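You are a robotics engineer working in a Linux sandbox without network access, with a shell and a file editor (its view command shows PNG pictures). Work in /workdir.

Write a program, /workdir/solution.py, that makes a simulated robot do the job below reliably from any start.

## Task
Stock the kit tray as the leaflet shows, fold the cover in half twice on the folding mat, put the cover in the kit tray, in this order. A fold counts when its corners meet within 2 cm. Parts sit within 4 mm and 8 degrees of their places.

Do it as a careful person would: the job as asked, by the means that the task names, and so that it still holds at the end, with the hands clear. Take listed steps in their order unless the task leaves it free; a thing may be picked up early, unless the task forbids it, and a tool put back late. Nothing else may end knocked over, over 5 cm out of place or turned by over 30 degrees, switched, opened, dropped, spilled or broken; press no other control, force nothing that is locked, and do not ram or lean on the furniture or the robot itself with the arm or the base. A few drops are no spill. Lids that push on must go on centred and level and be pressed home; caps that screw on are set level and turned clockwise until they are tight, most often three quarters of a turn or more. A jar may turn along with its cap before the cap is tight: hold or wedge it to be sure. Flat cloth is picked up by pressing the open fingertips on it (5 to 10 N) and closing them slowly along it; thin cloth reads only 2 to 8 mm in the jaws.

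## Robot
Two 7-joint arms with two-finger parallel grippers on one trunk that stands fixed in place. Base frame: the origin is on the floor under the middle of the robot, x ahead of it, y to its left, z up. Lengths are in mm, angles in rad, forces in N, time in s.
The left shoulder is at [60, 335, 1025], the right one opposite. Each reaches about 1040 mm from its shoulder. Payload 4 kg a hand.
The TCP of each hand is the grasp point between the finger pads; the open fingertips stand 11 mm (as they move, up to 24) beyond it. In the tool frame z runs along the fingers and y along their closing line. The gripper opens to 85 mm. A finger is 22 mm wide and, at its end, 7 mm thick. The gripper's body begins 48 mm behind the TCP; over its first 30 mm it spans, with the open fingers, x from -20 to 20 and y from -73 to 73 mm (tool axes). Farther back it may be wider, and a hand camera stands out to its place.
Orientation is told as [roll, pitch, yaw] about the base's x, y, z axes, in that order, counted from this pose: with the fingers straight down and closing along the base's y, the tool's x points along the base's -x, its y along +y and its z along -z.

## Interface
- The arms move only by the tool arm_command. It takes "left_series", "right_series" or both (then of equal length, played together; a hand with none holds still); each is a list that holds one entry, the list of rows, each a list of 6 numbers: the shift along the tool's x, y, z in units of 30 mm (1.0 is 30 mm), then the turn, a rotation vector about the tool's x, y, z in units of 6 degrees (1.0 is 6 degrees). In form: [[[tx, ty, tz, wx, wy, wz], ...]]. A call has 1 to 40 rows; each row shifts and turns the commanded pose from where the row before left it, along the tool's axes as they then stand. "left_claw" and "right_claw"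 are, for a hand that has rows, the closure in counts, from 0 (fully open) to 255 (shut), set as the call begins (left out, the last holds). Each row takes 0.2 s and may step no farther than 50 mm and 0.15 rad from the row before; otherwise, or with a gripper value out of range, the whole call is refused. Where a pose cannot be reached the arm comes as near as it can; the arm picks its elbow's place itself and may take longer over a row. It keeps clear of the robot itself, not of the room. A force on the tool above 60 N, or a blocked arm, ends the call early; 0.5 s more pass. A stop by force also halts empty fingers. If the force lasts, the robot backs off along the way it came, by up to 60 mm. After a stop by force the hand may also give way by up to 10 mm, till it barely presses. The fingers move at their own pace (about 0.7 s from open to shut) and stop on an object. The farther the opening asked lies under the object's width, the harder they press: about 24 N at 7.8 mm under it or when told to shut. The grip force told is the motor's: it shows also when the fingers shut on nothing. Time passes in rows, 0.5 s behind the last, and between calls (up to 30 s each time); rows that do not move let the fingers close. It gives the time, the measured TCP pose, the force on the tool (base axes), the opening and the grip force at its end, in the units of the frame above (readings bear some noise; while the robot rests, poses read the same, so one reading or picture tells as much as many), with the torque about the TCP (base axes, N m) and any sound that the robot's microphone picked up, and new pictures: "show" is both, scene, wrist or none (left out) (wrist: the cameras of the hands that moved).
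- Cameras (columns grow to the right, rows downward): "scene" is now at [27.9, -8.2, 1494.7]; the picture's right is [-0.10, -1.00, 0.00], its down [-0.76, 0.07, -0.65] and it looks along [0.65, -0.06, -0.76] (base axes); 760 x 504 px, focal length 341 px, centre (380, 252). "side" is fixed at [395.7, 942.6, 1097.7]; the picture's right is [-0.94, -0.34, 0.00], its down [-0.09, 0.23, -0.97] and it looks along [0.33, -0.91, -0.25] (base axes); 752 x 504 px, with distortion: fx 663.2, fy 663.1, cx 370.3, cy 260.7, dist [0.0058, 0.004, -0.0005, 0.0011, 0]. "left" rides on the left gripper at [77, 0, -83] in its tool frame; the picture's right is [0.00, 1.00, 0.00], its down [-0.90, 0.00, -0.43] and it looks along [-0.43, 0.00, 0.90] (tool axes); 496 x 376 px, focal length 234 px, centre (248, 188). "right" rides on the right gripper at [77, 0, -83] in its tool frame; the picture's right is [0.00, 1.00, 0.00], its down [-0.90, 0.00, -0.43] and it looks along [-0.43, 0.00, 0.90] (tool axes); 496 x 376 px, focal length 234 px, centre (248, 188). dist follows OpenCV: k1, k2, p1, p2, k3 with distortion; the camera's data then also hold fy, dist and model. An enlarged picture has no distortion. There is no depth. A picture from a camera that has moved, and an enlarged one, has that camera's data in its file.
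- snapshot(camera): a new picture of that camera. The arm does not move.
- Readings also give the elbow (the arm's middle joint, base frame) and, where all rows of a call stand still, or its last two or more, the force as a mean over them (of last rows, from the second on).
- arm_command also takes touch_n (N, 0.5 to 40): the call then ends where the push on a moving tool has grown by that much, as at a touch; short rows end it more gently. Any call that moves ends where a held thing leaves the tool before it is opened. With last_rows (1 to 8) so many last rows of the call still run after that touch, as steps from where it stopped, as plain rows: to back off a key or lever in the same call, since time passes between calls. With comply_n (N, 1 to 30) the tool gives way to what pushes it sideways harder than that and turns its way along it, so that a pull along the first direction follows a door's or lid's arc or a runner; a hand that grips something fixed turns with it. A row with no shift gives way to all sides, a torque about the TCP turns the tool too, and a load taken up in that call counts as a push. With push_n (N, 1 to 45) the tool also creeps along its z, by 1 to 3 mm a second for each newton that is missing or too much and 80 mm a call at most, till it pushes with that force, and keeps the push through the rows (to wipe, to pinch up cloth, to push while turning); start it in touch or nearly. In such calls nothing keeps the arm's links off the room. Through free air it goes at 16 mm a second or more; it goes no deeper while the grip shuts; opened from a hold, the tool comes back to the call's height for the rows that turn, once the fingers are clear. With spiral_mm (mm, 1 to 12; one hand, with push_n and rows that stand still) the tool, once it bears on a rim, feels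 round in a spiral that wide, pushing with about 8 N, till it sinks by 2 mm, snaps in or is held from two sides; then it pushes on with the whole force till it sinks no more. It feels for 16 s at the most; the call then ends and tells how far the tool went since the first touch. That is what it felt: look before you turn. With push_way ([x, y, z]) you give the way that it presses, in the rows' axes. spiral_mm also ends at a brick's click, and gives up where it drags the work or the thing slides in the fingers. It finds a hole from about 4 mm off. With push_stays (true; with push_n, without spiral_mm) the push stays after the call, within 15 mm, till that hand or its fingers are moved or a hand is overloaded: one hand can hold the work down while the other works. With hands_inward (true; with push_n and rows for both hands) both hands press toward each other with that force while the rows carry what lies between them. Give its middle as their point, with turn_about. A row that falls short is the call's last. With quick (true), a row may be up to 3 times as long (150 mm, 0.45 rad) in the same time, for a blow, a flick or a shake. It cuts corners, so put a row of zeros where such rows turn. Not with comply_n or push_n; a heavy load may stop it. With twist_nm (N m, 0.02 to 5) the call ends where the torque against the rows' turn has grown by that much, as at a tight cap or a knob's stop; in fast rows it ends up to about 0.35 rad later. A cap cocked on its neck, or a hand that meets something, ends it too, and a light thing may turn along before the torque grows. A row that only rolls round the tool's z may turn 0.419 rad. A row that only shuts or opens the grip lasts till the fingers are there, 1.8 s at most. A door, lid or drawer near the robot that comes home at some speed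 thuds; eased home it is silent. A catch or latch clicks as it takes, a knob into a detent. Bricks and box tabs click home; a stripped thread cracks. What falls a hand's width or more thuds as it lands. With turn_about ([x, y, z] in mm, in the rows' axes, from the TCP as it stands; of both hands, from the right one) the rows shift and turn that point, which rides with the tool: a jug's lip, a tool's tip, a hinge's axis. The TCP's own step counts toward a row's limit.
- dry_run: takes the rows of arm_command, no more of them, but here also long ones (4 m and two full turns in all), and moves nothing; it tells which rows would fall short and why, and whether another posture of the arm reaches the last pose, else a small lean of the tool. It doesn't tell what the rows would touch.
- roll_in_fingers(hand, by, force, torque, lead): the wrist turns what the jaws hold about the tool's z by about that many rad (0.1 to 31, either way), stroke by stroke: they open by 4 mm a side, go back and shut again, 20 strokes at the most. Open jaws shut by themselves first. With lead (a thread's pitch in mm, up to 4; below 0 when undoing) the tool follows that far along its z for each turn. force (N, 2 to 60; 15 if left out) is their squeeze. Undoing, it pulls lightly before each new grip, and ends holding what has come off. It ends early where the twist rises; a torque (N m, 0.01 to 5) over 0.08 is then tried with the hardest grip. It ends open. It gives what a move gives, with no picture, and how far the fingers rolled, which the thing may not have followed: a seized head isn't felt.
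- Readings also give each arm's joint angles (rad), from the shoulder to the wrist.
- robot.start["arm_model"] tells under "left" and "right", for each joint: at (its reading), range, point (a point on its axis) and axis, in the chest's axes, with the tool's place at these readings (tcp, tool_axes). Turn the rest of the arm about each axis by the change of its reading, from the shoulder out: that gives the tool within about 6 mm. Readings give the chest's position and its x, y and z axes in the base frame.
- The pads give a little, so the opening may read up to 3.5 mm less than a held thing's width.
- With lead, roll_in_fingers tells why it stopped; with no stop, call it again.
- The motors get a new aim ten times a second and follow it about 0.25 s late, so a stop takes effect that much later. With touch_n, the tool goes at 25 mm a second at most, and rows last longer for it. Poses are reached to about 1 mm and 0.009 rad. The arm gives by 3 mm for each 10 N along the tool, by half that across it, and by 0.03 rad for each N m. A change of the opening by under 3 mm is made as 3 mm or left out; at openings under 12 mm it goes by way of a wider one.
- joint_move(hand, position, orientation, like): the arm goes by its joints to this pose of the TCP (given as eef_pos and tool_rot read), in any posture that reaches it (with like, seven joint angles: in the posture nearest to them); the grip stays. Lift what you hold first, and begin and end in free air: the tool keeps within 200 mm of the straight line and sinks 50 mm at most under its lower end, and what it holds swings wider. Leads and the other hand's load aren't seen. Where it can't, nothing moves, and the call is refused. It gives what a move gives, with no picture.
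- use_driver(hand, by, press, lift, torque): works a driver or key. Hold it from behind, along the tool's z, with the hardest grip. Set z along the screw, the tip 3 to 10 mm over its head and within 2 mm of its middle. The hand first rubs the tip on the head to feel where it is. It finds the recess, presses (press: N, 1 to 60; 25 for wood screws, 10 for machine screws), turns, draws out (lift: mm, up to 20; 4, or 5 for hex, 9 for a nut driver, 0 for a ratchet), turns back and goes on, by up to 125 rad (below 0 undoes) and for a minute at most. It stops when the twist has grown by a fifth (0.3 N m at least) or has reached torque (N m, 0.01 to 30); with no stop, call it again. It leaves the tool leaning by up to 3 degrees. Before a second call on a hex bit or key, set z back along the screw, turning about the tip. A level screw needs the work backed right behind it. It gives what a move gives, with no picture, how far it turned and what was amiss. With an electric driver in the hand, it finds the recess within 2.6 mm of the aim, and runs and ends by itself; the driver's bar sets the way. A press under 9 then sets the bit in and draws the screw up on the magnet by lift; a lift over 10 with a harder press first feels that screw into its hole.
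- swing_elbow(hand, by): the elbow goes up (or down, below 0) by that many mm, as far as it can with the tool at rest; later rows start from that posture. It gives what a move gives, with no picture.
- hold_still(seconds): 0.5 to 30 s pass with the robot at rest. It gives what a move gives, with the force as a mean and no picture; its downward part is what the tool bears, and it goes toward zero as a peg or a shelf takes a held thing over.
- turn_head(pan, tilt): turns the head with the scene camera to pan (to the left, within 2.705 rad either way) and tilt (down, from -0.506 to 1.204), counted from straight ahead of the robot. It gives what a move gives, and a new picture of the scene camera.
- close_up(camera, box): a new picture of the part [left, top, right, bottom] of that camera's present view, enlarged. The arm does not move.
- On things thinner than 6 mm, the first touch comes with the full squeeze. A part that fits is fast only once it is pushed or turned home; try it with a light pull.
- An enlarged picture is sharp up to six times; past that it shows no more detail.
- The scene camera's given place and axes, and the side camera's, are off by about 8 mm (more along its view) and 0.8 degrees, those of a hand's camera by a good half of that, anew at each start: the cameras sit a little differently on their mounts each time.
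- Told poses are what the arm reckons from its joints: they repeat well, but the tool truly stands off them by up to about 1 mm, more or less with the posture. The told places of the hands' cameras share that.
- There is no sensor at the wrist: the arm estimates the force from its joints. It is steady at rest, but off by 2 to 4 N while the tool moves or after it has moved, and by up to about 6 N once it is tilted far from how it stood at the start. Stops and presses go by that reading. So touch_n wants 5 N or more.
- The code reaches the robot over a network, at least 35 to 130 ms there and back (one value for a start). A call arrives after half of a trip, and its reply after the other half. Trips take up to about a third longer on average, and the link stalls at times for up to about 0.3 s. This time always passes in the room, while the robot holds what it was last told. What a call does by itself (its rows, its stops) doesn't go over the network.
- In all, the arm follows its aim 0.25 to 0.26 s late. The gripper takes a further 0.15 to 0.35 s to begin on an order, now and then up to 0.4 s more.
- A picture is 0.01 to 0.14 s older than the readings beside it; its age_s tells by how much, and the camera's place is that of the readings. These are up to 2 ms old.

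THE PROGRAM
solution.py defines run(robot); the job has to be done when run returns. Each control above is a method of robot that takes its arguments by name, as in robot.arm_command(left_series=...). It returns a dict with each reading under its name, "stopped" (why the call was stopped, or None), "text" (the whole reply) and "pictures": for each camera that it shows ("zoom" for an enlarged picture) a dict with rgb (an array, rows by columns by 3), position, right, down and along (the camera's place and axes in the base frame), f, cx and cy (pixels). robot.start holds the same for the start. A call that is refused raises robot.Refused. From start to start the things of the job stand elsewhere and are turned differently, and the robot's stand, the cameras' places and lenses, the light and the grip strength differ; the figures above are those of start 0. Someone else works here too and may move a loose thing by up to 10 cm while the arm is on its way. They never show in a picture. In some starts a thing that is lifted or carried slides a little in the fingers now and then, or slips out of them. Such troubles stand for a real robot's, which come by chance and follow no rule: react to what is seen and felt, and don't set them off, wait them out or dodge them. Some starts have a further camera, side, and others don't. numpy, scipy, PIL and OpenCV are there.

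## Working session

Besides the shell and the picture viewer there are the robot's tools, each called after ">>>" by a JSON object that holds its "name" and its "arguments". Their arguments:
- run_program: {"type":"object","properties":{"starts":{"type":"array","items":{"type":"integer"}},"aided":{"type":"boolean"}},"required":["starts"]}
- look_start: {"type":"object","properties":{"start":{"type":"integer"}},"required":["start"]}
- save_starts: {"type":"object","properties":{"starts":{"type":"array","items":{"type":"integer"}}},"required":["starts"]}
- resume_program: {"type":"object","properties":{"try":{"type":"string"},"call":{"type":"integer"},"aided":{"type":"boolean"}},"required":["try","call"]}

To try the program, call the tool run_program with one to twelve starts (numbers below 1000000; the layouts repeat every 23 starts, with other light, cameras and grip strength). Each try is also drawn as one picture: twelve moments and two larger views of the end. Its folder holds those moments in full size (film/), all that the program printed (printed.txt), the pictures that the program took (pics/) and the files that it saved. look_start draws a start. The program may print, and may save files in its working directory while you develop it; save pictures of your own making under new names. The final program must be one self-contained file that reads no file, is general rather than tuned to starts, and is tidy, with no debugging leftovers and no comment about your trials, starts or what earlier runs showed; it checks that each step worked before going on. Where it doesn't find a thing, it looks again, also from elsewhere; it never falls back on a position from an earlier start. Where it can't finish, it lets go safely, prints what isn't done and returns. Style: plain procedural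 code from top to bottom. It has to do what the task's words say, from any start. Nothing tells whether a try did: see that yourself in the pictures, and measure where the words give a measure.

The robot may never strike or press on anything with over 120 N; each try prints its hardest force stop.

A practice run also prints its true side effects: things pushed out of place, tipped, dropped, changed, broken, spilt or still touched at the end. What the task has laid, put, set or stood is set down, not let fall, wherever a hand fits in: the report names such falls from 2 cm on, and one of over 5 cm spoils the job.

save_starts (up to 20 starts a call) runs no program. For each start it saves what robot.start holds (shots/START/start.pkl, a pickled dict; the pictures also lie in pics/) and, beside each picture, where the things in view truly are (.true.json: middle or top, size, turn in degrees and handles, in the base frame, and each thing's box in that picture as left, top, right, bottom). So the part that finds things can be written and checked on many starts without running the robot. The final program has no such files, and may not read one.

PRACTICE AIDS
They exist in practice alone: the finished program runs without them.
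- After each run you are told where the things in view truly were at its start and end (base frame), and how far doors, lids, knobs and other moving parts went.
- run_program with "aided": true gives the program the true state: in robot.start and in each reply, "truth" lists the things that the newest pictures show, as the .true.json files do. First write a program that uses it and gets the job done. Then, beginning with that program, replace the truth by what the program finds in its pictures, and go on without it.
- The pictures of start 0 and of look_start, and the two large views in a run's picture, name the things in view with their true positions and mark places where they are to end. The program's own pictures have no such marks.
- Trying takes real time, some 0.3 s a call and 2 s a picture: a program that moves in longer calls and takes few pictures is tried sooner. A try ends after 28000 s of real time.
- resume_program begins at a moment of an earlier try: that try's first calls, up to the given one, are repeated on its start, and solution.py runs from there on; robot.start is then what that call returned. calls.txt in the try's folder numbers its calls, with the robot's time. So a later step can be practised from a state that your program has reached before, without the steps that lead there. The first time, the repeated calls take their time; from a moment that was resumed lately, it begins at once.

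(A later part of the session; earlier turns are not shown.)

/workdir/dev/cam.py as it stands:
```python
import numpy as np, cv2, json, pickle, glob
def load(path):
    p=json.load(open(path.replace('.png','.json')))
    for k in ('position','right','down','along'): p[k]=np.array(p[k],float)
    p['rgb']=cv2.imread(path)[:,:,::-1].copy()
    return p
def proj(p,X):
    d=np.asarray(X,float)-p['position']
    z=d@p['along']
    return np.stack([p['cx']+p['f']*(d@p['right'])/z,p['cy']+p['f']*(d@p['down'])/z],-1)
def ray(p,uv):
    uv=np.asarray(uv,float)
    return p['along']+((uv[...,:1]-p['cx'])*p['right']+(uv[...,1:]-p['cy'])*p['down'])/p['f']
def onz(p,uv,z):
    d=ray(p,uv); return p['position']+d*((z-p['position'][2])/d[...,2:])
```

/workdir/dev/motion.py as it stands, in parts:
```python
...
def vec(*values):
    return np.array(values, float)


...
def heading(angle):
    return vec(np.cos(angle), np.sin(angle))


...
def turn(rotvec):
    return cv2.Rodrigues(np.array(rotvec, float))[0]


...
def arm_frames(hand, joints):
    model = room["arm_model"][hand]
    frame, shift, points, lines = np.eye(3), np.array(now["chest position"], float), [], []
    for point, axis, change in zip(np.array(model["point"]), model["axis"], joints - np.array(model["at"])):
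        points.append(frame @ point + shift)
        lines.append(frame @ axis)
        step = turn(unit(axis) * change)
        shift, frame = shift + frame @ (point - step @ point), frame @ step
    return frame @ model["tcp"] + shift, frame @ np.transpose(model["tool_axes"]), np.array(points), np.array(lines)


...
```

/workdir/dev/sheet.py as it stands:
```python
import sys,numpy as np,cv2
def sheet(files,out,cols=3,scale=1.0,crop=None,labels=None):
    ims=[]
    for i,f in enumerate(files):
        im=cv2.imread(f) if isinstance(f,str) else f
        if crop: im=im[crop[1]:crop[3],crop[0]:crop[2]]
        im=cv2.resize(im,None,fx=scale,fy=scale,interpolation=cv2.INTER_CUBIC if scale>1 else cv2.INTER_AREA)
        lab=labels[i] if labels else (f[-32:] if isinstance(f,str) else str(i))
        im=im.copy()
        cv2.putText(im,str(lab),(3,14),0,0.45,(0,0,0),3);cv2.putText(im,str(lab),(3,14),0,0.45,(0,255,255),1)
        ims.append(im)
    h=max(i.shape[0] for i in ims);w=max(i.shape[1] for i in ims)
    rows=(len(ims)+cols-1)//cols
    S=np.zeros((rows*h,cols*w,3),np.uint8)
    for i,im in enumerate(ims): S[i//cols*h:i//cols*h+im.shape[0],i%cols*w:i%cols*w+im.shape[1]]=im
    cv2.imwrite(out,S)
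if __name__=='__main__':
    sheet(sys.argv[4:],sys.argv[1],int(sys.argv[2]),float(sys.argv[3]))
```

```bash
cd /workdir
cat > dev/vision.py <<'E'


def camera_axes(picture):
    return np.column_stack([picture["right"], picture["down"], picture["along"]])


def corrected(picture, error):
    frame = camera_axes(picture)
    right, down, along = (frame @ turn(error[3:] / 1000)).T
    return dict(picture, position=picture["position"] + frame @ error[:3], right=right, down=down, along=along)


def project(picture, points):
    local = (np.asarray(points, float) - picture["position"]) @ camera_axes(picture)
    return local[..., :2] / np.maximum(local[..., 2:], 1.0) * picture["f"] + [picture["cx"], picture["cy"]]


def sight_line(picture, pixels):
    local = (np.asarray(pixels, float) - [picture["cx"], picture["cy"]]) / picture["f"]
    return local @ camera_axes(picture)[:, :2].T + picture["along"]


def on_level(picture, pixels, z):
    line = sight_line(picture, pixels)
    return picture["position"] + line * (z - picture["position"][2]) / line[..., 2:]


def at_level(points, z):
    points = np.asarray(points, float)[..., :2]
    return np.concatenate([points, np.full(points.shape[:-1] + (1,), float(z))], -1)


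def colours_at(picture, points):
    pixels = (project(picture, points) - PIXEL_MIDDLE).astype(np.float32)
    return cv2.remap(picture["rgb"].astype(np.float32), pixels[..., 0], pixels[..., 1], cv2.INTER_LINEAR)


def plan_view(picture, low, high, z, cell):
    grid = np.stack(np.meshgrid(np.arange(low[0], high[0], cell), np.arange(low[1], high[1], cell), indexing="ij"), -1)
    return colours_at(picture, at_level(grid, z)), grid


def tint(rgb, first, second):
    rgb = rgb.astype(np.float32)
    return (rgb[..., first] - rgb[..., second]) / (rgb[..., first] + rgb[..., second] + 10)


def is_table(rgb):
    return (tint(rgb, 1, 0) > 0.1) & (tint(rgb, 2, 0) > 0.04) & (rgb[..., 1] > 25)


def is_pale(rgb):
    return (tint(rgb, 1, 0) < 0.08) & (tint(rgb, 0, 2) < 0.2) & (rgb[..., 1] > 55)


def local_to_base(frame, points):
    points = np.asarray(points, float)
    return frame[:2] + points[..., :1] * heading(frame[2]) + points[..., 1:2] * heading(frame[2] + np.pi / 2)


def base_to_local(frame, points):
    return (np.asarray(points, float)[..., :2] - frame[:2]) @ np.column_stack(
        [heading(frame[2]), heading(frame[2] + np.pi / 2)])


def find_rectangle(pictures, size, levels, skip=None):
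    best, cell = (-np.inf, None, None), 6.0
    offsets = np.stack(np.meshgrid(*[np.arange(-60, 61) * cell] * 2, indexing="ij"), -1)
    for z in levels:
        pale = table = 0
        for picture in pictures:
            view, grid = plan_view(picture, (300, -950), (1350, 800), z, cell)
            pale, table = pale + is_pale(view) * 1.0, table + is_table(view) * 1.0
        evidence = np.where(table > 0, -1.0, np.minimum(pale, 1.0)).astype(np.float32)
        if skip is not None:
            evidence[(np.abs(base_to_local(skip[0], grid)) < skip[1] / 2 + 10).all(-1)] = 0
        for yaw in np.arange(-0.36, 0.37, 0.06):
            beyond = (np.abs(base_to_local(vec(0, 0, yaw), offsets)) - size / 2).max(-1)
            inner, outer = (beyond > -20) & (beyond < -2), (beyond > 2) & (beyond < 20)
            inside = cv2.filter2D(evidence, -1, np.float32(inner / inner.sum()), borderType=cv2.BORDER_CONSTANT)
            outside = cv2.filter2D(evidence, -1, np.float32(outer / outer.sum()), borderType=cv2.BORDER_CONSTANT)
            score = np.maximum(inside, 0) * (0.5 - outside / 2)
            at = np.unravel_index(np.argmax(score), score.shape)
            if score[at] > best[0]:
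                best = float(score[at]), np.r_[grid[at], yaw], z
    return best


def rim_points(picture, frame, size, z, span, raised):
    found = []
    for axis, side in ((0, 1), (0, -1), (1, 1), (1, -1)):
        if raised and side * base_to_local(frame, picture["position"])[axis] > size[axis] / 2:
            continue
        along, across = np.arange(22 - size[1 - axis] / 2, size[1 - axis] / 2 - 21, 6.0), np.arange(-span, span, 0.25)
        local = np.zeros((len(along), len(across), 2))
        local[..., axis], local[..., 1 - axis] = side * (size[axis] / 2 + across), along[:, None]
        points = at_level(local_to_base(frame, local), z)
        colours = cv2.blur(colours_at(picture, points), (5, 1))
        for line, row in zip(points, colours):
            table = is_table(row)
            change = np.flatnonzero(~table[:-1] & table[1:])
            if len(change) != 1 or not 14 <= change[0] < len(row) - 16:
                continue
            line, row = line[change[0] - 14:change[0] + 16], row[change[0] - 14:change[0] + 16]
            top = np.argmax(row[:15, 0]) if raised else 0
            bright, dark = row[top, 0] if raised else row[:5, 0].mean(), row[-5:, 0].mean()
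            if is_pale(row[top]) and is_table(row[-1]) and bright > 1.4 * dark:
                index = top + np.clip((row[top:, 0] - dark) / (bright - dark) * 2 - 0.5, 0, 1).sum() - 0.5
                found.append(np.r_[project(picture, line[0] + index * (line[1] - line[0])), axis, side])
    return np.reshape(found, (-1, 4))


def rim_misses(picture, marks, frame, size, z):
    local = base_to_local(frame, on_level(picture, marks[:, :2], z))
    axis = marks[:, 2].astype(int)
    return marks[:, 3] * local[np.arange(len(marks)), axis] - size[axis] / 2


def calibrate(shots, mat, tray, table, felt=False):
    cameras = ("left", "right", "scene")
    start = np.r_[np.zeros(18), mat, tray, table]
    spread = np.r_[[3] * 3, [5] * 3, [3] * 3, [5] * 3, [5, 5, 10], [9] * 3, [100, 100, 1] * 2, 0.3 if felt else 50]
    state = start.copy()

    def view(state, camera, picture):
        return corrected(picture, state[6 * cameras.index(camera):][:6])

    def targets(state):
        return (state[18:21], MAT_SIZE, state[24] + MAT_TOP), (state[21:24], TRAY_SIZE, state[24] + TRAY_RIM)

    def misses(state):
        parts = [rim_misses(view(state, camera, picture), found, *targets(state)[which])
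                 for camera, picture, which, found in marks]
        return np.r_[np.concatenate(parts), 2 * (state - start) / spread]

    for span in (36, 16, 9):
        marks = [(camera, picture, which, rim_points(view(state, camera, picture), *target, span, which == 1))
                 for camera, picture in shots for which, target in enumerate(targets(state))]
        state = least_squares(misses, state, loss="soft_l1", f_scale=span / 12, x_scale=spread).x
    errors = {camera: state[6 * i:6 * i + 6] for i, camera in enumerate(cameras)}
    return errors, state[18:21], state[21:24], state[24], marks, misses(state)
E
cat > dev/consts.py <<'E'
from scipy.optimize import least_squares
PIXEL_MIDDLE = 0.5
MAT_SIZE, MAT_TOP = np.array([420.0, 500.0]), 2.0
TRAY_SIZE, TRAY_RIM = np.array([320.0, 290.0]), 30.0
E
cat > dev/data.py <<'E'
import json,glob,sys,numpy as np
sys.path.insert(0,'/workdir/dev')
from cam import load
from sheet import sheet
np.set_printoptions(precision=2,suppress=True,linewidth=200)
def calls(run):
    """list of (call dict, {cam: picture})"""
    out=[]; files=sorted(glob.glob(run+'/pics/*.png')); nums=sorted({f.split('/')[-1][:3] for f in files})
    C=[json.loads(l) for l in open(run+'/calls.jsonl')]
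    assert len(nums)==len(C)+1,(len(nums),len(C))
    C=[{'n':0,'tag':'start','truth':None}]+C
    class L(dict):
        def __getitem__(s,k): return load(dict.__getitem__(s,k))
    return [(c,L({f.split('_')[-1][:-4]:f for f in files if f.split('/')[-1][:3]==n})) for c,n in zip(C,nums)]
def env(*files):
    g={}
    for f in files: exec(compile(open('/workdir/dev/'+f).read(),f,'exec'),g)
    return g
M={0:192,1:142,6:192,9:292,11:192,14:192,22:242,2:192,3:192,4:192,5:192,7:242,8:242,10:292,12:242,13:192,15:192,16:92,17:242,18:192,19:192,20:292,21:292}
E
cat > dev/t_cal.py <<'E'
from data import *
import time,pickle
g=env('motion.py','consts.py','vision.py'); globals().update({k:v for k,v in g.items() if not k.startswith('__')})
out={}
for pm in (0.5,0.0):
  g['PIXEL_MIDDLE']=pm
  for s in (0,1,6,9,11,14,22):
    C=calls(f'runs/007_start{s}'); t0=time.time()
    shots=[(c,P[c]) for cc,P in C if cc['tag'] in('start','cal','survey') for c in P if c in('left','right')]
    shots+=[('scene',P['zoom']) for cc,P in C if cc['tag']=='survey' and 'zoom' in P]
    sc,mat,z=find_rectangle([C[0][1]['scene'],C[0][1]['left']],MAT_SIZE,np.arange(650,850,15))
    sv=[P['right'] for cc,P in C if cc['tag']=='survey' and 'right' in P]
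    sc2,tray,_=find_rectangle(sv,TRAY_SIZE,[z+28],(mat,MAT_SIZE))
    E,m2,t2,z2,marks,res=calibrate(shots,mat,tray,z-2)
    E,m3,t3,z3,marks,res=calibrate(shots,m2,t2,740,True)
    print(s,'%.2f %.2f'%(sc,sc2),z,mat-[718,M[s],0],tray-[778,M[s]-540,0],'| %.1f'%z2,m3-[718,M[s],0],t3-[778,M[s]-540,0],len(res),'%.2f'%np.median(np.abs(res)),'%.1fs'%(time.time()-t0))
    if pm==0.5: print('    ',E['left'],E['right'],E['scene']); out[s]=E
pickle.dump(out,open('dev/E007.pkl','wb'))
E
python3 dev/t_cal.py
```

```text
0 0.95 0.56 740 [8. 4. 0.] [ 2. -2.  0.] | 739.2 [ 0.27 -0.52 -0.  ] [-0.59 -1.3  -0.  ] 1523 0.39 3.8s
     [-2.44  1.75  7.92  1.4  -3.86  3.8 ] [-2.33  3.45 -4.49 -0.42  0.28  6.96] [ 3.67 -0.68 -4.42 -4.99  1.72  2.24]
1 0.98 0.55 740 [14.  0.  0.] [2. 0. 0.] | 741.9 [-0.7 -1.  -0. ] [-1.44 -1.12 -0.  ] 1635 0.32 3.8s
     [-2.17 -3.21 -0.14  1.71 -1.78 -2.49] [  0.07   2.07 -10.96  -1.52   2.05   2.07] [  2.41  -2.41  -7.07 -13.24  -3.22   3.5 ]
6 0.91 0.57 740 [ 2. -2.  0.] [-10.  -2.   0.] | 748.1 [ 0.32 -0.84 -0.01] [-2.88 -0.6  -0.01] 1550 0.38 3.6s
     [ 4.93  0.55 -1.3  -1.83 -1.4   5.32] [  0.48  -1.38 -18.5    4.32  -3.42  11.41] [-1.69  3.25 -2.57  4.71 -0.68  2.71]
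9 0.85 0.58 740 [20. -6.  0.] [-4.  6.  0.] | 744.3 [-0.91 -1.17 -0.  ] [-1.09 -0.44 -0.  ] 1724 0.36 3.7s
     [-1.91 -6.37  1.33  5.16 -1.98 -1.36] [ 1.61 -0.82 -7.52  3.33  3.23  6.04] [ -4.89   0.86 -14.09  -5.02  -1.18 -16.03]
11 0.93 0.57 740 [-4.  4.  0.] [ 2. -2.  0.] | 740.7 [-0.28  0.35  0.  ] [-0.07  0.12  0.  ] 1574 0.21 3.8s
     [-2.36  4.87  6.48 -3.4   9.76 -5.52] [-4.84  8.75 -6.03  9.69  4.04  1.5 ] [ 2.2  -3.18 25.4   3.06 -1.46 -9.98]
14 0.75 0.43 710 [ 8. 10.  0.] [-4. 16.  0.] | 739.7 [ 0.27 -1.21 -0.  ] [-2.19 -1.03 -0.01] 1555 0.34 3.6s
     [-1.21 -1.05  0.94  7.11  3.46 -2.67] [  3.7    3.14   7.4    3.26 -12.72  10.82] [ 6.74 -5.26 -3.37  9.96 -3.96 22.71]
22 0.84 0.52 725 [ 8. 14.  0.] [-10.  -4.   0.] | 738.1 [-0.19  1.32 -0.  ] [-0.26 -0.49  0.  ] 1646 0.38 3.8s
     [ 0.73 -5.85 -3.83 -5.94  5.62  2.33] [-4.8  -2.82 -5.58 14.83  6.37 -3.32] [ -3.84  -3.65  -6.09   5.47  12.24 -19.35]
0 0.97 0.56 740 [ 8. 10.  0.] [ 2. -2.  0.] | 739.5 [ 0.2  -0.56 -0.  ] [-0.62 -1.36 -0.  ] 1526 0.39 3.7s
1 0.99 0.56 740 [14.  0.  0.] [2. 0. 0.] | 741.9 [-0.73 -1.01 -0.  ] [-1.4  -1.12 -0.  ] 1634 0.32 3.6s
6 0.96 0.57 740 [ 8. -2.  0.] [-10.   4.   0.] | 748.3 [ 0.28 -0.85 -0.01] [-2.94 -0.65 -0.01] 1551 0.37 3.7s
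9 0.95 0.58 740 [20. -6.  0.] [-4.  6.  0.] | 744.3 [-1.   -1.22 -0.  ] [-1.17 -0.5  -0.  ] 1724 0.38 3.8s
11 0.90 0.56 740 [-4.  4.  0.] [ 2. -2.  0.] | 740.8 [-0.3   0.33  0.  ] [-0.13  0.06 -0.  ] 1573 0.21 3.7s
14 0.75 0.43 725 [2. 4. 0.] [-4. -8.  0.] | 739.8 [ 0.23 -1.24 -0.  ] [-2.27 -1.13 -0.01] 1556 0.35 4.1s
22 0.83 0.55 725 [8. 8. 0.] [-10.  -4.   0.] | 738.3 [-0.22  1.27 -0.  ] [-0.35 -0.56  0.  ] 1647 0.38 3.9s
```

```bash
cd /workdir; ls; ls dev; cat dev/mk.sh; cat dev/consts.py; cat dev/motion.py
```

```text
__pycache__
dev
pics
runs
shots
solution.py
start0
view
E007.pkl
base0.py
base1.py
cam.py
consts.py
data.py
dbg.py
exp2.py
exp3.py
exp_common.py
kin.py
mk.sh
motion.py
sheet.py
t_cal.py
vision.py
#!/bin/bash
cd /workdir; cat "$@" > solution.py; python3 -m py_compile solution.py; date
from scipy.optimize import least_squares
PIXEL_MIDDLE = 0.5
MAT_SIZE, MAT_TOP = np.array([420.0, 500.0]), 2.0
TRAY_SIZE, TRAY_RIM = np.array([320.0, 290.0]), 30.0
import numpy as np
import cv2
from scipy.spatial.transform import Rotation

UP = np.array([0.0, 0.0, 1.0])
HAND_DOWN = np.diag([-1.0, 1.0, -1.0])
SHOULDER = {"left": np.array([60.0, 335.0, 1025.0]), "right": np.array([60.0, -335.0, 1025.0])}
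UPPER_ARM, FOREARM, WRIST_TO_TCP = 421.0, 314.4, 309.5
now = {}
room = {}


def vec(*values):
    return np.array(values, float)


def norm(v):
    return float(np.linalg.norm(v))


def unit(v):
    return np.asarray(v, float) / max(norm(v), 1e-9)


def heading(angle):
    return vec(np.cos(angle), np.sin(angle))


def bearing(v):
    return float(np.arctan2(v[1], v[0]))


def wrap(angle, period=2 * np.pi):
    return (angle + period / 2) % period - period / 2


def turn(rotvec):
    return cv2.Rodrigues(np.array(rotvec, float))[0]


def axes(pose):
    return turn([pose[5], -pose[4], 0]) @ turn([0, 0, pose[3]]) @ HAND_DOWN


def home_yaw(hand):
    return np.pi if hand == "left" else -np.pi


def measured(hand):
    return (np.array(now[hand + "_eef_pos"], float),
            Rotation.from_euler("xyz", now[hand + "_tool_rot"]).as_matrix() @ HAND_DOWN)


def here(hand):
    place, frame = measured(hand)
    lean = unit(frame[:2, 2]) * np.arccos(np.clip(-frame[2, 2], -1, 1))
    upright = turn([-lean[1], lean[0], 0]) @ frame
    middle = 0.85 * home_yaw(hand)
    return np.r_[place, middle + wrap(bearing(-upright[:, 0]) - middle), lean]


def opening(hand):
    return now[hand + "_gripper_width"]


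def tip_length(width):
    return np.sqrt(57.7 ** 2 - (width / 2 - 5.2) ** 2) - 33.0


def counts(width):
    return int(np.clip(round(255 * (1 - width / 85.0)), 0, 255))


def yaw_for(hand, closing):
    return home_yaw(hand) + wrap(closing - np.pi / 2 - home_yaw(hand), np.pi)


def within_reach(hand, pose, stretch=722.0):
    wrist = pose[:3] - WRIST_TO_TCP * axes(pose)[:, 2] - SHOULDER[hand]
    span = norm(wrist)
    if not 300 < span < stretch:
        return False
    along = wrist / span
    at_wrist = np.arccos((span ** 2 + FOREARM ** 2 - UPPER_ARM ** 2) / (2 * span * FOREARM))
    forearm = np.cos(at_wrist) * along - np.sin(at_wrist) * unit(UP - along[2] * along)
    return forearm @ axes(pose)[:, 2] > np.cos(1.8)


def reaching(hand, place, yaw, way=None, least=0.0, most=1.4):
    outward = unit((place - SHOULDER[hand])[:2])
    way = outward if way is None else way * np.copysign(1, way @ outward)
    for lean in np.arange(least, most, 0.02):
        pose = np.r_[place, yaw, lean * way]
        if within_reach(hand, pose):
            return pose
    return None


def arm_frames(hand, joints):
    model = room["arm_model"][hand]
    frame, shift, points, lines = np.eye(3), np.array(now["chest position"], float), [], []
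    for point, axis, change in zip(np.array(model["point"]), model["axis"], joints - np.array(model["at"])):
        points.append(frame @ point + shift)
        lines.append(frame @ axis)
        step = turn(unit(axis) * change)
        shift, frame = shift + frame @ (point - step @ point), frame @ step
    return frame @ model["tcp"] + shift, frame @ np.transpose(model["tool_axes"]), np.array(points), np.array(lines)


def follow(hand, joints, pose):
    for _ in range(3):
        place, frame, points, lines = arm_frames(hand, joints)
        error = np.r_[(pose[:3] - place) / 1000, Rotation.from_matrix(axes(pose) @ frame.T).as_rotvec()]
        jacobian = np.r_[np.cross(lines, place - points).T / 1000, lines.T]
        joints = joints + jacobian.T @ np.linalg.solve(jacobian @ jacobian.T + 1e-4 * np.eye(6), error)
    return joints


def elbow_sag(hand, joints):
    points = arm_frames(hand, joints)[2]
    along = unit(points[5] - points[1])
    elbow = points[3] - points[1]
    elbow -= (elbow @ along) * along
    return (unit(UP - along[2] * along) * norm(elbow) - elbow)[2], points[3]


def rows_before_elbow_strays(hand, path):
    joints = np.array(now[hand + "_joint angles"], float)
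    for done, pose in enumerate(path):
        joints = follow(hand, joints, pose)
        sag, elbow = elbow_sag(hand, joints)
        if sag > 110 or (sag > 8 and elbow[1] < room["wall"] + 120):
            return done
    return len(path)


def note(reply):
    now.update(reply)
    return reply


def rows_along(hand, path):
    place, frame = measured(hand)
    rows = []
    for pose in path:
        spin = Rotation.from_matrix(frame.T @ axes(pose)).as_rotvec()
        rows.append(np.r_[frame.T @ (pose[:3] - place) / 30, np.degrees(spin) / 6].tolist())
        place, frame = pose[:3], axes(pose)
    return rows


def move(robot, goals, step=45.0, rest=0, grip=None, **options):
    goals = {hand: np.atleast_2d(poses) for hand, poses in goals.items()}
    paths = {hand: [here(hand)] for hand in goals}
    for leg in range(max(len(poses) for poses in goals.values())):
        changes = {hand: poses[min(leg, len(poses) - 1)] - paths[hand][-1] for hand, poses in goals.items()}
        count = 1 + int(max(max(norm(c[:3]) / step, (abs(c[3]) + norm(c[4:])) / 0.14) for c in changes.values()))
        for hand, change in changes.items():
            paths[hand] += list(paths[hand][-1] + np.outer(np.arange(1, count + 1) / count, change))
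    paths = {hand: path[1:] + [path[-1]] * rest for hand, path in paths.items()}
    options.update({hand + "_claw": counts(width) for hand, width in (grip or {}).items()})
    raised = False
    while True:
        clear = {hand: rows_before_elbow_strays(hand, path[:40]) for hand, path in paths.items()}
        left = len(next(iter(paths.values())))
        count = min(clear.values())
        if not raised and count < min(left, 40):
            for hand in paths:
                if clear[hand] < min(left, 40) and elbow_sag(hand, now[hand + "_joint angles"])[0] > 3:
                    note(robot.swing_elbow(hand=hand, by=300))
            raised = True
            continue
        count = max(count, 1)
        series = {hand + "_series": [rows_along(hand, path[:count])] for hand, path in paths.items()}
        reply = note(robot.arm_command(**series, **options))
        if reply["stopped"] or count == left:
            return reply
        paths, raised = {hand: path[count:] for hand, path in paths.items()}, False


def stay(robot, hands, rows, grip=None, **options):
    options.update({hand + "_claw": counts(width) for hand, width in (grip or {}).items()})
    return note(robot.arm_command(**{hand + "_series": [[[0.0] * 6] * rows] for hand in hands}, **options))


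def spin(robot, yaws, grip=None):
    changes = {hand: yaw - here(hand)[3] for hand, yaw in yaws.items()}
    count = 1 + int(max(abs(change) for change in changes.values()) / 0.4)
    options = {hand + "_claw": counts(width) for hand, width in (grip or {}).items()}
    options.update({hand + "_series": [[[0, 0, 0, 0, 0, -np.degrees(change) / 6 / count]] * count]
                    for hand, change in changes.items()})
    return note(robot.arm_command(**options))


def shifted(pose, x=0.0, y=0.0, z=0.0):
    return pose + vec(x, y, z, 0, 0, 0)
```

```bash
cd /workdir; cat dev/vision.py; cat dev/t_cal.py; cat dev/data.py; cat dev/cam.py; cat dev/sheet.py
```

```text
def camera_axes(picture):
    return np.column_stack([picture["right"], picture["down"], picture["along"]])


def corrected(picture, error):
    frame = camera_axes(picture)
    right, down, along = (frame @ turn(error[3:] / 1000)).T
    return dict(picture, position=picture["position"] + frame @ error[:3], right=right, down=down, along=along)


def project(picture, points):
    local = (np.asarray(points, float) - picture["position"]) @ camera_axes(picture)
    return local[..., :2] / np.maximum(local[..., 2:], 1.0) * picture["f"] + [picture["cx"], picture["cy"]]


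def sight_line(picture, pixels):
    local = (np.asarray(pixels, float) - [picture["cx"], picture["cy"]]) / picture["f"]
    return local @ camera_axes(picture)[:, :2].T + picture["along"]


def on_level(picture, pixels, z):
    line = sight_line(picture, pixels)
    return picture["position"] + line * (z - picture["position"][2]) / line[..., 2:]


def at_level(points, z):
    points = np.asarray(points, float)[..., :2]
    return np.concatenate([points, np.full(points.shape[:-1] + (1,), float(z))], -1)


def colours_at(picture, points):
    pixels = (project(picture, points) - PIXEL_MIDDLE).astype(np.float32)
    return cv2.remap(picture["rgb"].astype(np.float32), pixels[..., 0], pixels[..., 1], cv2.INTER_LINEAR)


def plan_view(picture, low, high, z, cell):
    grid = np.stack(np.meshgrid(np.arange(low[0], high[0], cell), np.arange(low[1], high[1], cell), indexing="ij"), -1)
    return colours_at(picture, at_level(grid, z)), grid


def tint(rgb, first, second):
    rgb = rgb.astype(np.float32)
    return (rgb[..., first] - rgb[..., second]) / (rgb[..., first] + rgb[..., second] + 10)


def is_table(rgb):
    return (tint(rgb, 1, 0) > 0.1) & (tint(rgb, 2, 0) > 0.04) & (rgb[..., 1] > 25)


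def is_pale(rgb):
    return (tint(rgb, 1, 0) < 0.08) & (tint(rgb, 0, 2) < 0.2) & (rgb[..., 1] > 55)


def local_to_base(frame, points):
    points = np.asarray(points, float)
    return frame[:2] + points[..., :1] * heading(frame[2]) + points[..., 1:2] * heading(frame[2] + np.pi / 2)


def base_to_local(frame, points):
    return (np.asarray(points, float)[..., :2] - frame[:2]) @ np.column_stack(
        [heading(frame[2]), heading(frame[2] + np.pi / 2)])


def find_rectangle(pictures, size, levels, skip=None):
    best, cell = (-np.inf, None, None), 6.0
    offsets = np.stack(np.meshgrid(*[np.arange(-60, 61) * cell] * 2, indexing="ij"), -1)
    for z in levels:
        pale = table = 0
        for picture in pictures:
            view, grid = plan_view(picture, (300, -950), (1350, 800), z, cell)
            pale, table = pale + is_pale(view) * 1.0, table + is_table(view) * 1.0
        evidence = np.where(table > 0, -1.0, np.minimum(pale, 1.0)).astype(np.float32)
        if skip is not None:
            evidence[(np.abs(base_to_local(skip[0], grid)) < skip[1] / 2 + 10).all(-1)] = 0
        for yaw in np.arange(-0.36, 0.37, 0.06):
            beyond = (np.abs(base_to_local(vec(0, 0, yaw), offsets)) - size / 2).max(-1)
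            inner, outer = (beyond > -20) & (beyond < -2), (beyond > 2) & (beyond < 20)
            inside = cv2.filter2D(evidence, -1, np.float32(inner / inner.sum()), borderType=cv2.BORDER_CONSTANT)
            outside = cv2.filter2D(evidence, -1, np.float32(outer / outer.sum()), borderType=cv2.BORDER_CONSTANT)
            score = np.maximum(inside, 0) * (0.5 - outside / 2)
            at = np.unravel_index(np.argmax(score), score.shape)
            if score[at] > best[0]:
                best = float(score[at]), np.r_[grid[at], yaw], z
    return best


def rim_points(picture, frame, size, z, span, raised):
    found = []
    for axis, side in ((0, 1), (0, -1), (1, 1), (1, -1)):
        if raised and side * base_to_local(frame, picture["position"])[axis] > size[axis] / 2:
            continue
        along, across = np.arange(22 - size[1 - axis] / 2, size[1 - axis] / 2 - 21, 6.0), np.arange(-span, span, 0.25)
        local = np.zeros((len(along), len(across), 2))
        local[..., axis], local[..., 1 - axis] = side * (size[axis] / 2 + across), along[:, None]
        points = at_level(local_to_base(frame, local), z)
        colours = cv2.blur(colours_at(picture, points), (5, 1))
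        for line, row in zip(points, colours):
            table = is_table(row)
            change = np.flatnonzero(~table[:-1] & table[1:])
            if len(change) != 1 or not 14 <= change[0] < len(row) - 16:
                continue
            line, row = line[change[0] - 14:change[0] + 16], row[change[0] - 14:change[0] + 16]
            top = np.argmax(row[:15, 0]) if raised else 0
            bright, dark = row[top, 0] if raised else row[:5, 0].mean(), row[-5:, 0].mean()
            if is_pale(row[top]) and is_table(row[-1]) and bright > 1.4 * dark:
                index = top + np.clip((row[top:, 0] - dark) / (bright - dark) * 2 - 0.5, 0, 1).sum() - 0.5
                found.append(np.r_[project(picture, line[0] + index * (line[1] - line[0])), axis, side])
    return np.reshape(found, (-1, 4))


def rim_misses(picture, marks, frame, size, z):
    local = base_to_local(frame, on_level(picture, marks[:, :2], z))
    axis = marks[:, 2].astype(int)
    return marks[:, 3] * local[np.arange(len(marks)), axis] - size[axis] / 2


def calibrate(shots, mat, tray, table, felt=False):
    cameras = ("left", "right", "scene")
    start = np.r_[np.zeros(18), mat, tray, table]
    spread = np.r_[[3] * 3, [5] * 3, [3] * 3, [5] * 3, [5, 5, 10], [9] * 3, [100, 100, 1] * 2, 0.3 if felt else 50]
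    state = start.copy()

    def view(state, camera, picture):
        return corrected(picture, state[6 * cameras.index(camera):][:6])

    def targets(state):
        return (state[18:21], MAT_SIZE, state[24] + MAT_TOP), (state[21:24], TRAY_SIZE, state[24] + TRAY_RIM)

    def misses(state):
        parts = [rim_misses(view(state, camera, picture), found, *targets(state)[which])
                 for camera, picture, which, found in marks]
        return np.r_[np.concatenate(parts), 2 * (state - start) / spread]

    for span in (36, 16, 9):
        marks = [(camera, picture, which, rim_points(view(state, camera, picture), *target, span, which == 1))
                 for camera, picture in shots for which, target in enumerate(targets(state))]
        state = least_squares(misses, state, loss="soft_l1", f_scale=span / 12, x_scale=spread).x
    errors = {camera: state[6 * i:6 * i + 6] for i, camera in enumerate(cameras)}
    return errors, state[18:21], state[21:24], state[24], marks, misses(state)
from data import *
import time,pickle
g=env('motion.py','consts.py','vision.py'); globals().update({k:v for k,v in g.items() if not k.startswith('__')})
out={}
for pm in (0.5,0.0):
  g['PIXEL_MIDDLE']=pm
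  for s in (0,1,6,9,11,14,22):
    C=calls(f'runs/007_start{s}'); t0=time.time()
    shots=[(c,P[c]) for cc,P in C if cc['tag'] in('start','cal','survey') for c in P if c in('left','right')]
    shots+=[('scene',P['zoom']) for cc,P in C if cc['tag']=='survey' and 'zoom' in P]
    sc,mat,z=find_rectangle([C[0][1]['scene'],C[0][1]['left']],MAT_SIZE,np.arange(650,850,15))
    sv=[P['right'] for cc,P in C if cc['tag']=='survey' and 'right' in P]
    sc2,tray,_=find_rectangle(sv,TRAY_SIZE,[z+28],(mat,MAT_SIZE))
    E,m2,t2,z2,marks,res=calibrate(shots,mat,tray,z-2)
    E,m3,t3,z3,marks,res=calibrate(shots,m2,t2,740,True)
    print(s,'%.2f %.2f'%(sc,sc2),z,mat-[718,M[s],0],tray-[778,M[s]-540,0],'| %.1f'%z2,m3-[718,M[s],0],t3-[778,M[s]-540,0],len(res),'%.2f'%np.median(np.abs(res)),'%.1fs'%(time.time()-t0))
    if pm==0.5: print('    ',E['left'],E['right'],E['scene']); out[s]=E
pickle.dump(out,open('dev/E007.pkl','wb'))
import json,glob,sys,numpy as np
sys.path.insert(0,'/workdir/dev')
from cam import load
from sheet import sheet
np.set_printoptions(precision=2,suppress=True,linewidth=200)
def calls(run):
    """list of (call dict, {cam: picture})"""
    out=[]; files=sorted(glob.glob(run+'/pics/*.png')); nums=sorted({f.split('/')[-1][:3] for f in files})
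    C=[json.loads(l) for l in open(run+'/calls.jsonl')]
    assert len(nums)==len(C)+1,(len(nums),len(C))
    C=[{'n':0,'tag':'start','truth':None}]+C
    class L(dict):
        def __getitem__(s,k): return load(dict.__getitem__(s,k))
    return [(c,L({f.split('_')[-1][:-4]:f for f in files if f.split('/')[-1][:3]==n})) for c,n in zip(C,nums)]
def env(*files):
    g={}
    for f in files: exec(compile(open('/workdir/dev/'+f).read(),f,'exec'),g)
    return g
M={0:192,1:142,6:192,9:292,11:192,14:192,22:242,2:192,3:192,4:192,5:192,7:242,8:242,10:292,12:242,13:192,15:192,16:92,17:242,18:192,19:192,20:292,21:292}
import numpy as np, cv2, json, pickle, glob
def load(path):
    p=json.load(open(path.replace('.png','.json')))
    for k in ('position','right','down','along'): p[k]=np.array(p[k],float)
    p['rgb']=cv2.imread(path)[:,:,::-1].copy()
    return p
def proj(p,X):
    d=np.asarray(X,float)-p['position']
    z=d@p['along']
    return np.stack([p['cx']+p['f']*(d@p['right'])/z,p['cy']+p['f']*(d@p['down'])/z],-1)
def ray(p,uv):
    uv=np.asarray(uv,float)
    return p['along']+((uv[...,:1]-p['cx'])*p['right']+(uv[...,1:]-p['cy'])*p['down'])/p['f']
def onz(p,uv,z):
    d=ray(p,uv); return p['position']+d*((z-p['position'][2])/d[...,2:])
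import sys,numpy as np,cv2
def sheet(files,out,cols=3,scale=1.0,crop=None,labels=None):
    ims=[]
    for i,f in enumerate(files):
        im=cv2.imread(f) if isinstance(f,str) else f
        if crop: im=im[crop[1]:crop[3],crop[0]:crop[2]]
        im=cv2.resize(im,None,fx=scale,fy=scale,interpolation=cv2.INTER_CUBIC if scale>1 else cv2.INTER_AREA)
        lab=labels[i] if labels else (f[-32:] if isinstance(f,str) else str(i))
        im=im.copy()
        cv2.putText(im,str(lab),(3,14),0,0.45,(0,0,0),3);cv2.putText(im,str(lab),(3,14),0,0.45,(0,255,255),1)
        ims.append(im)
    h=max(i.shape[0] for i in ims);w=max(i.shape[1] for i in ims)
    rows=(len(ims)+cols-1)//cols
    S=np.zeros((rows*h,cols*w,3),np.uint8)
    for i,im in enumerate(ims): S[i//cols*h:i//cols*h+im.shape[0],i%cols*w:i%cols*w+im.shape[1]]=im
    cv2.imwrite(out,S)
if __name__=='__main__':
    sheet(sys.argv[4:],sys.argv[1],int(sys.argv[2]),float(sys.argv[3]))
```

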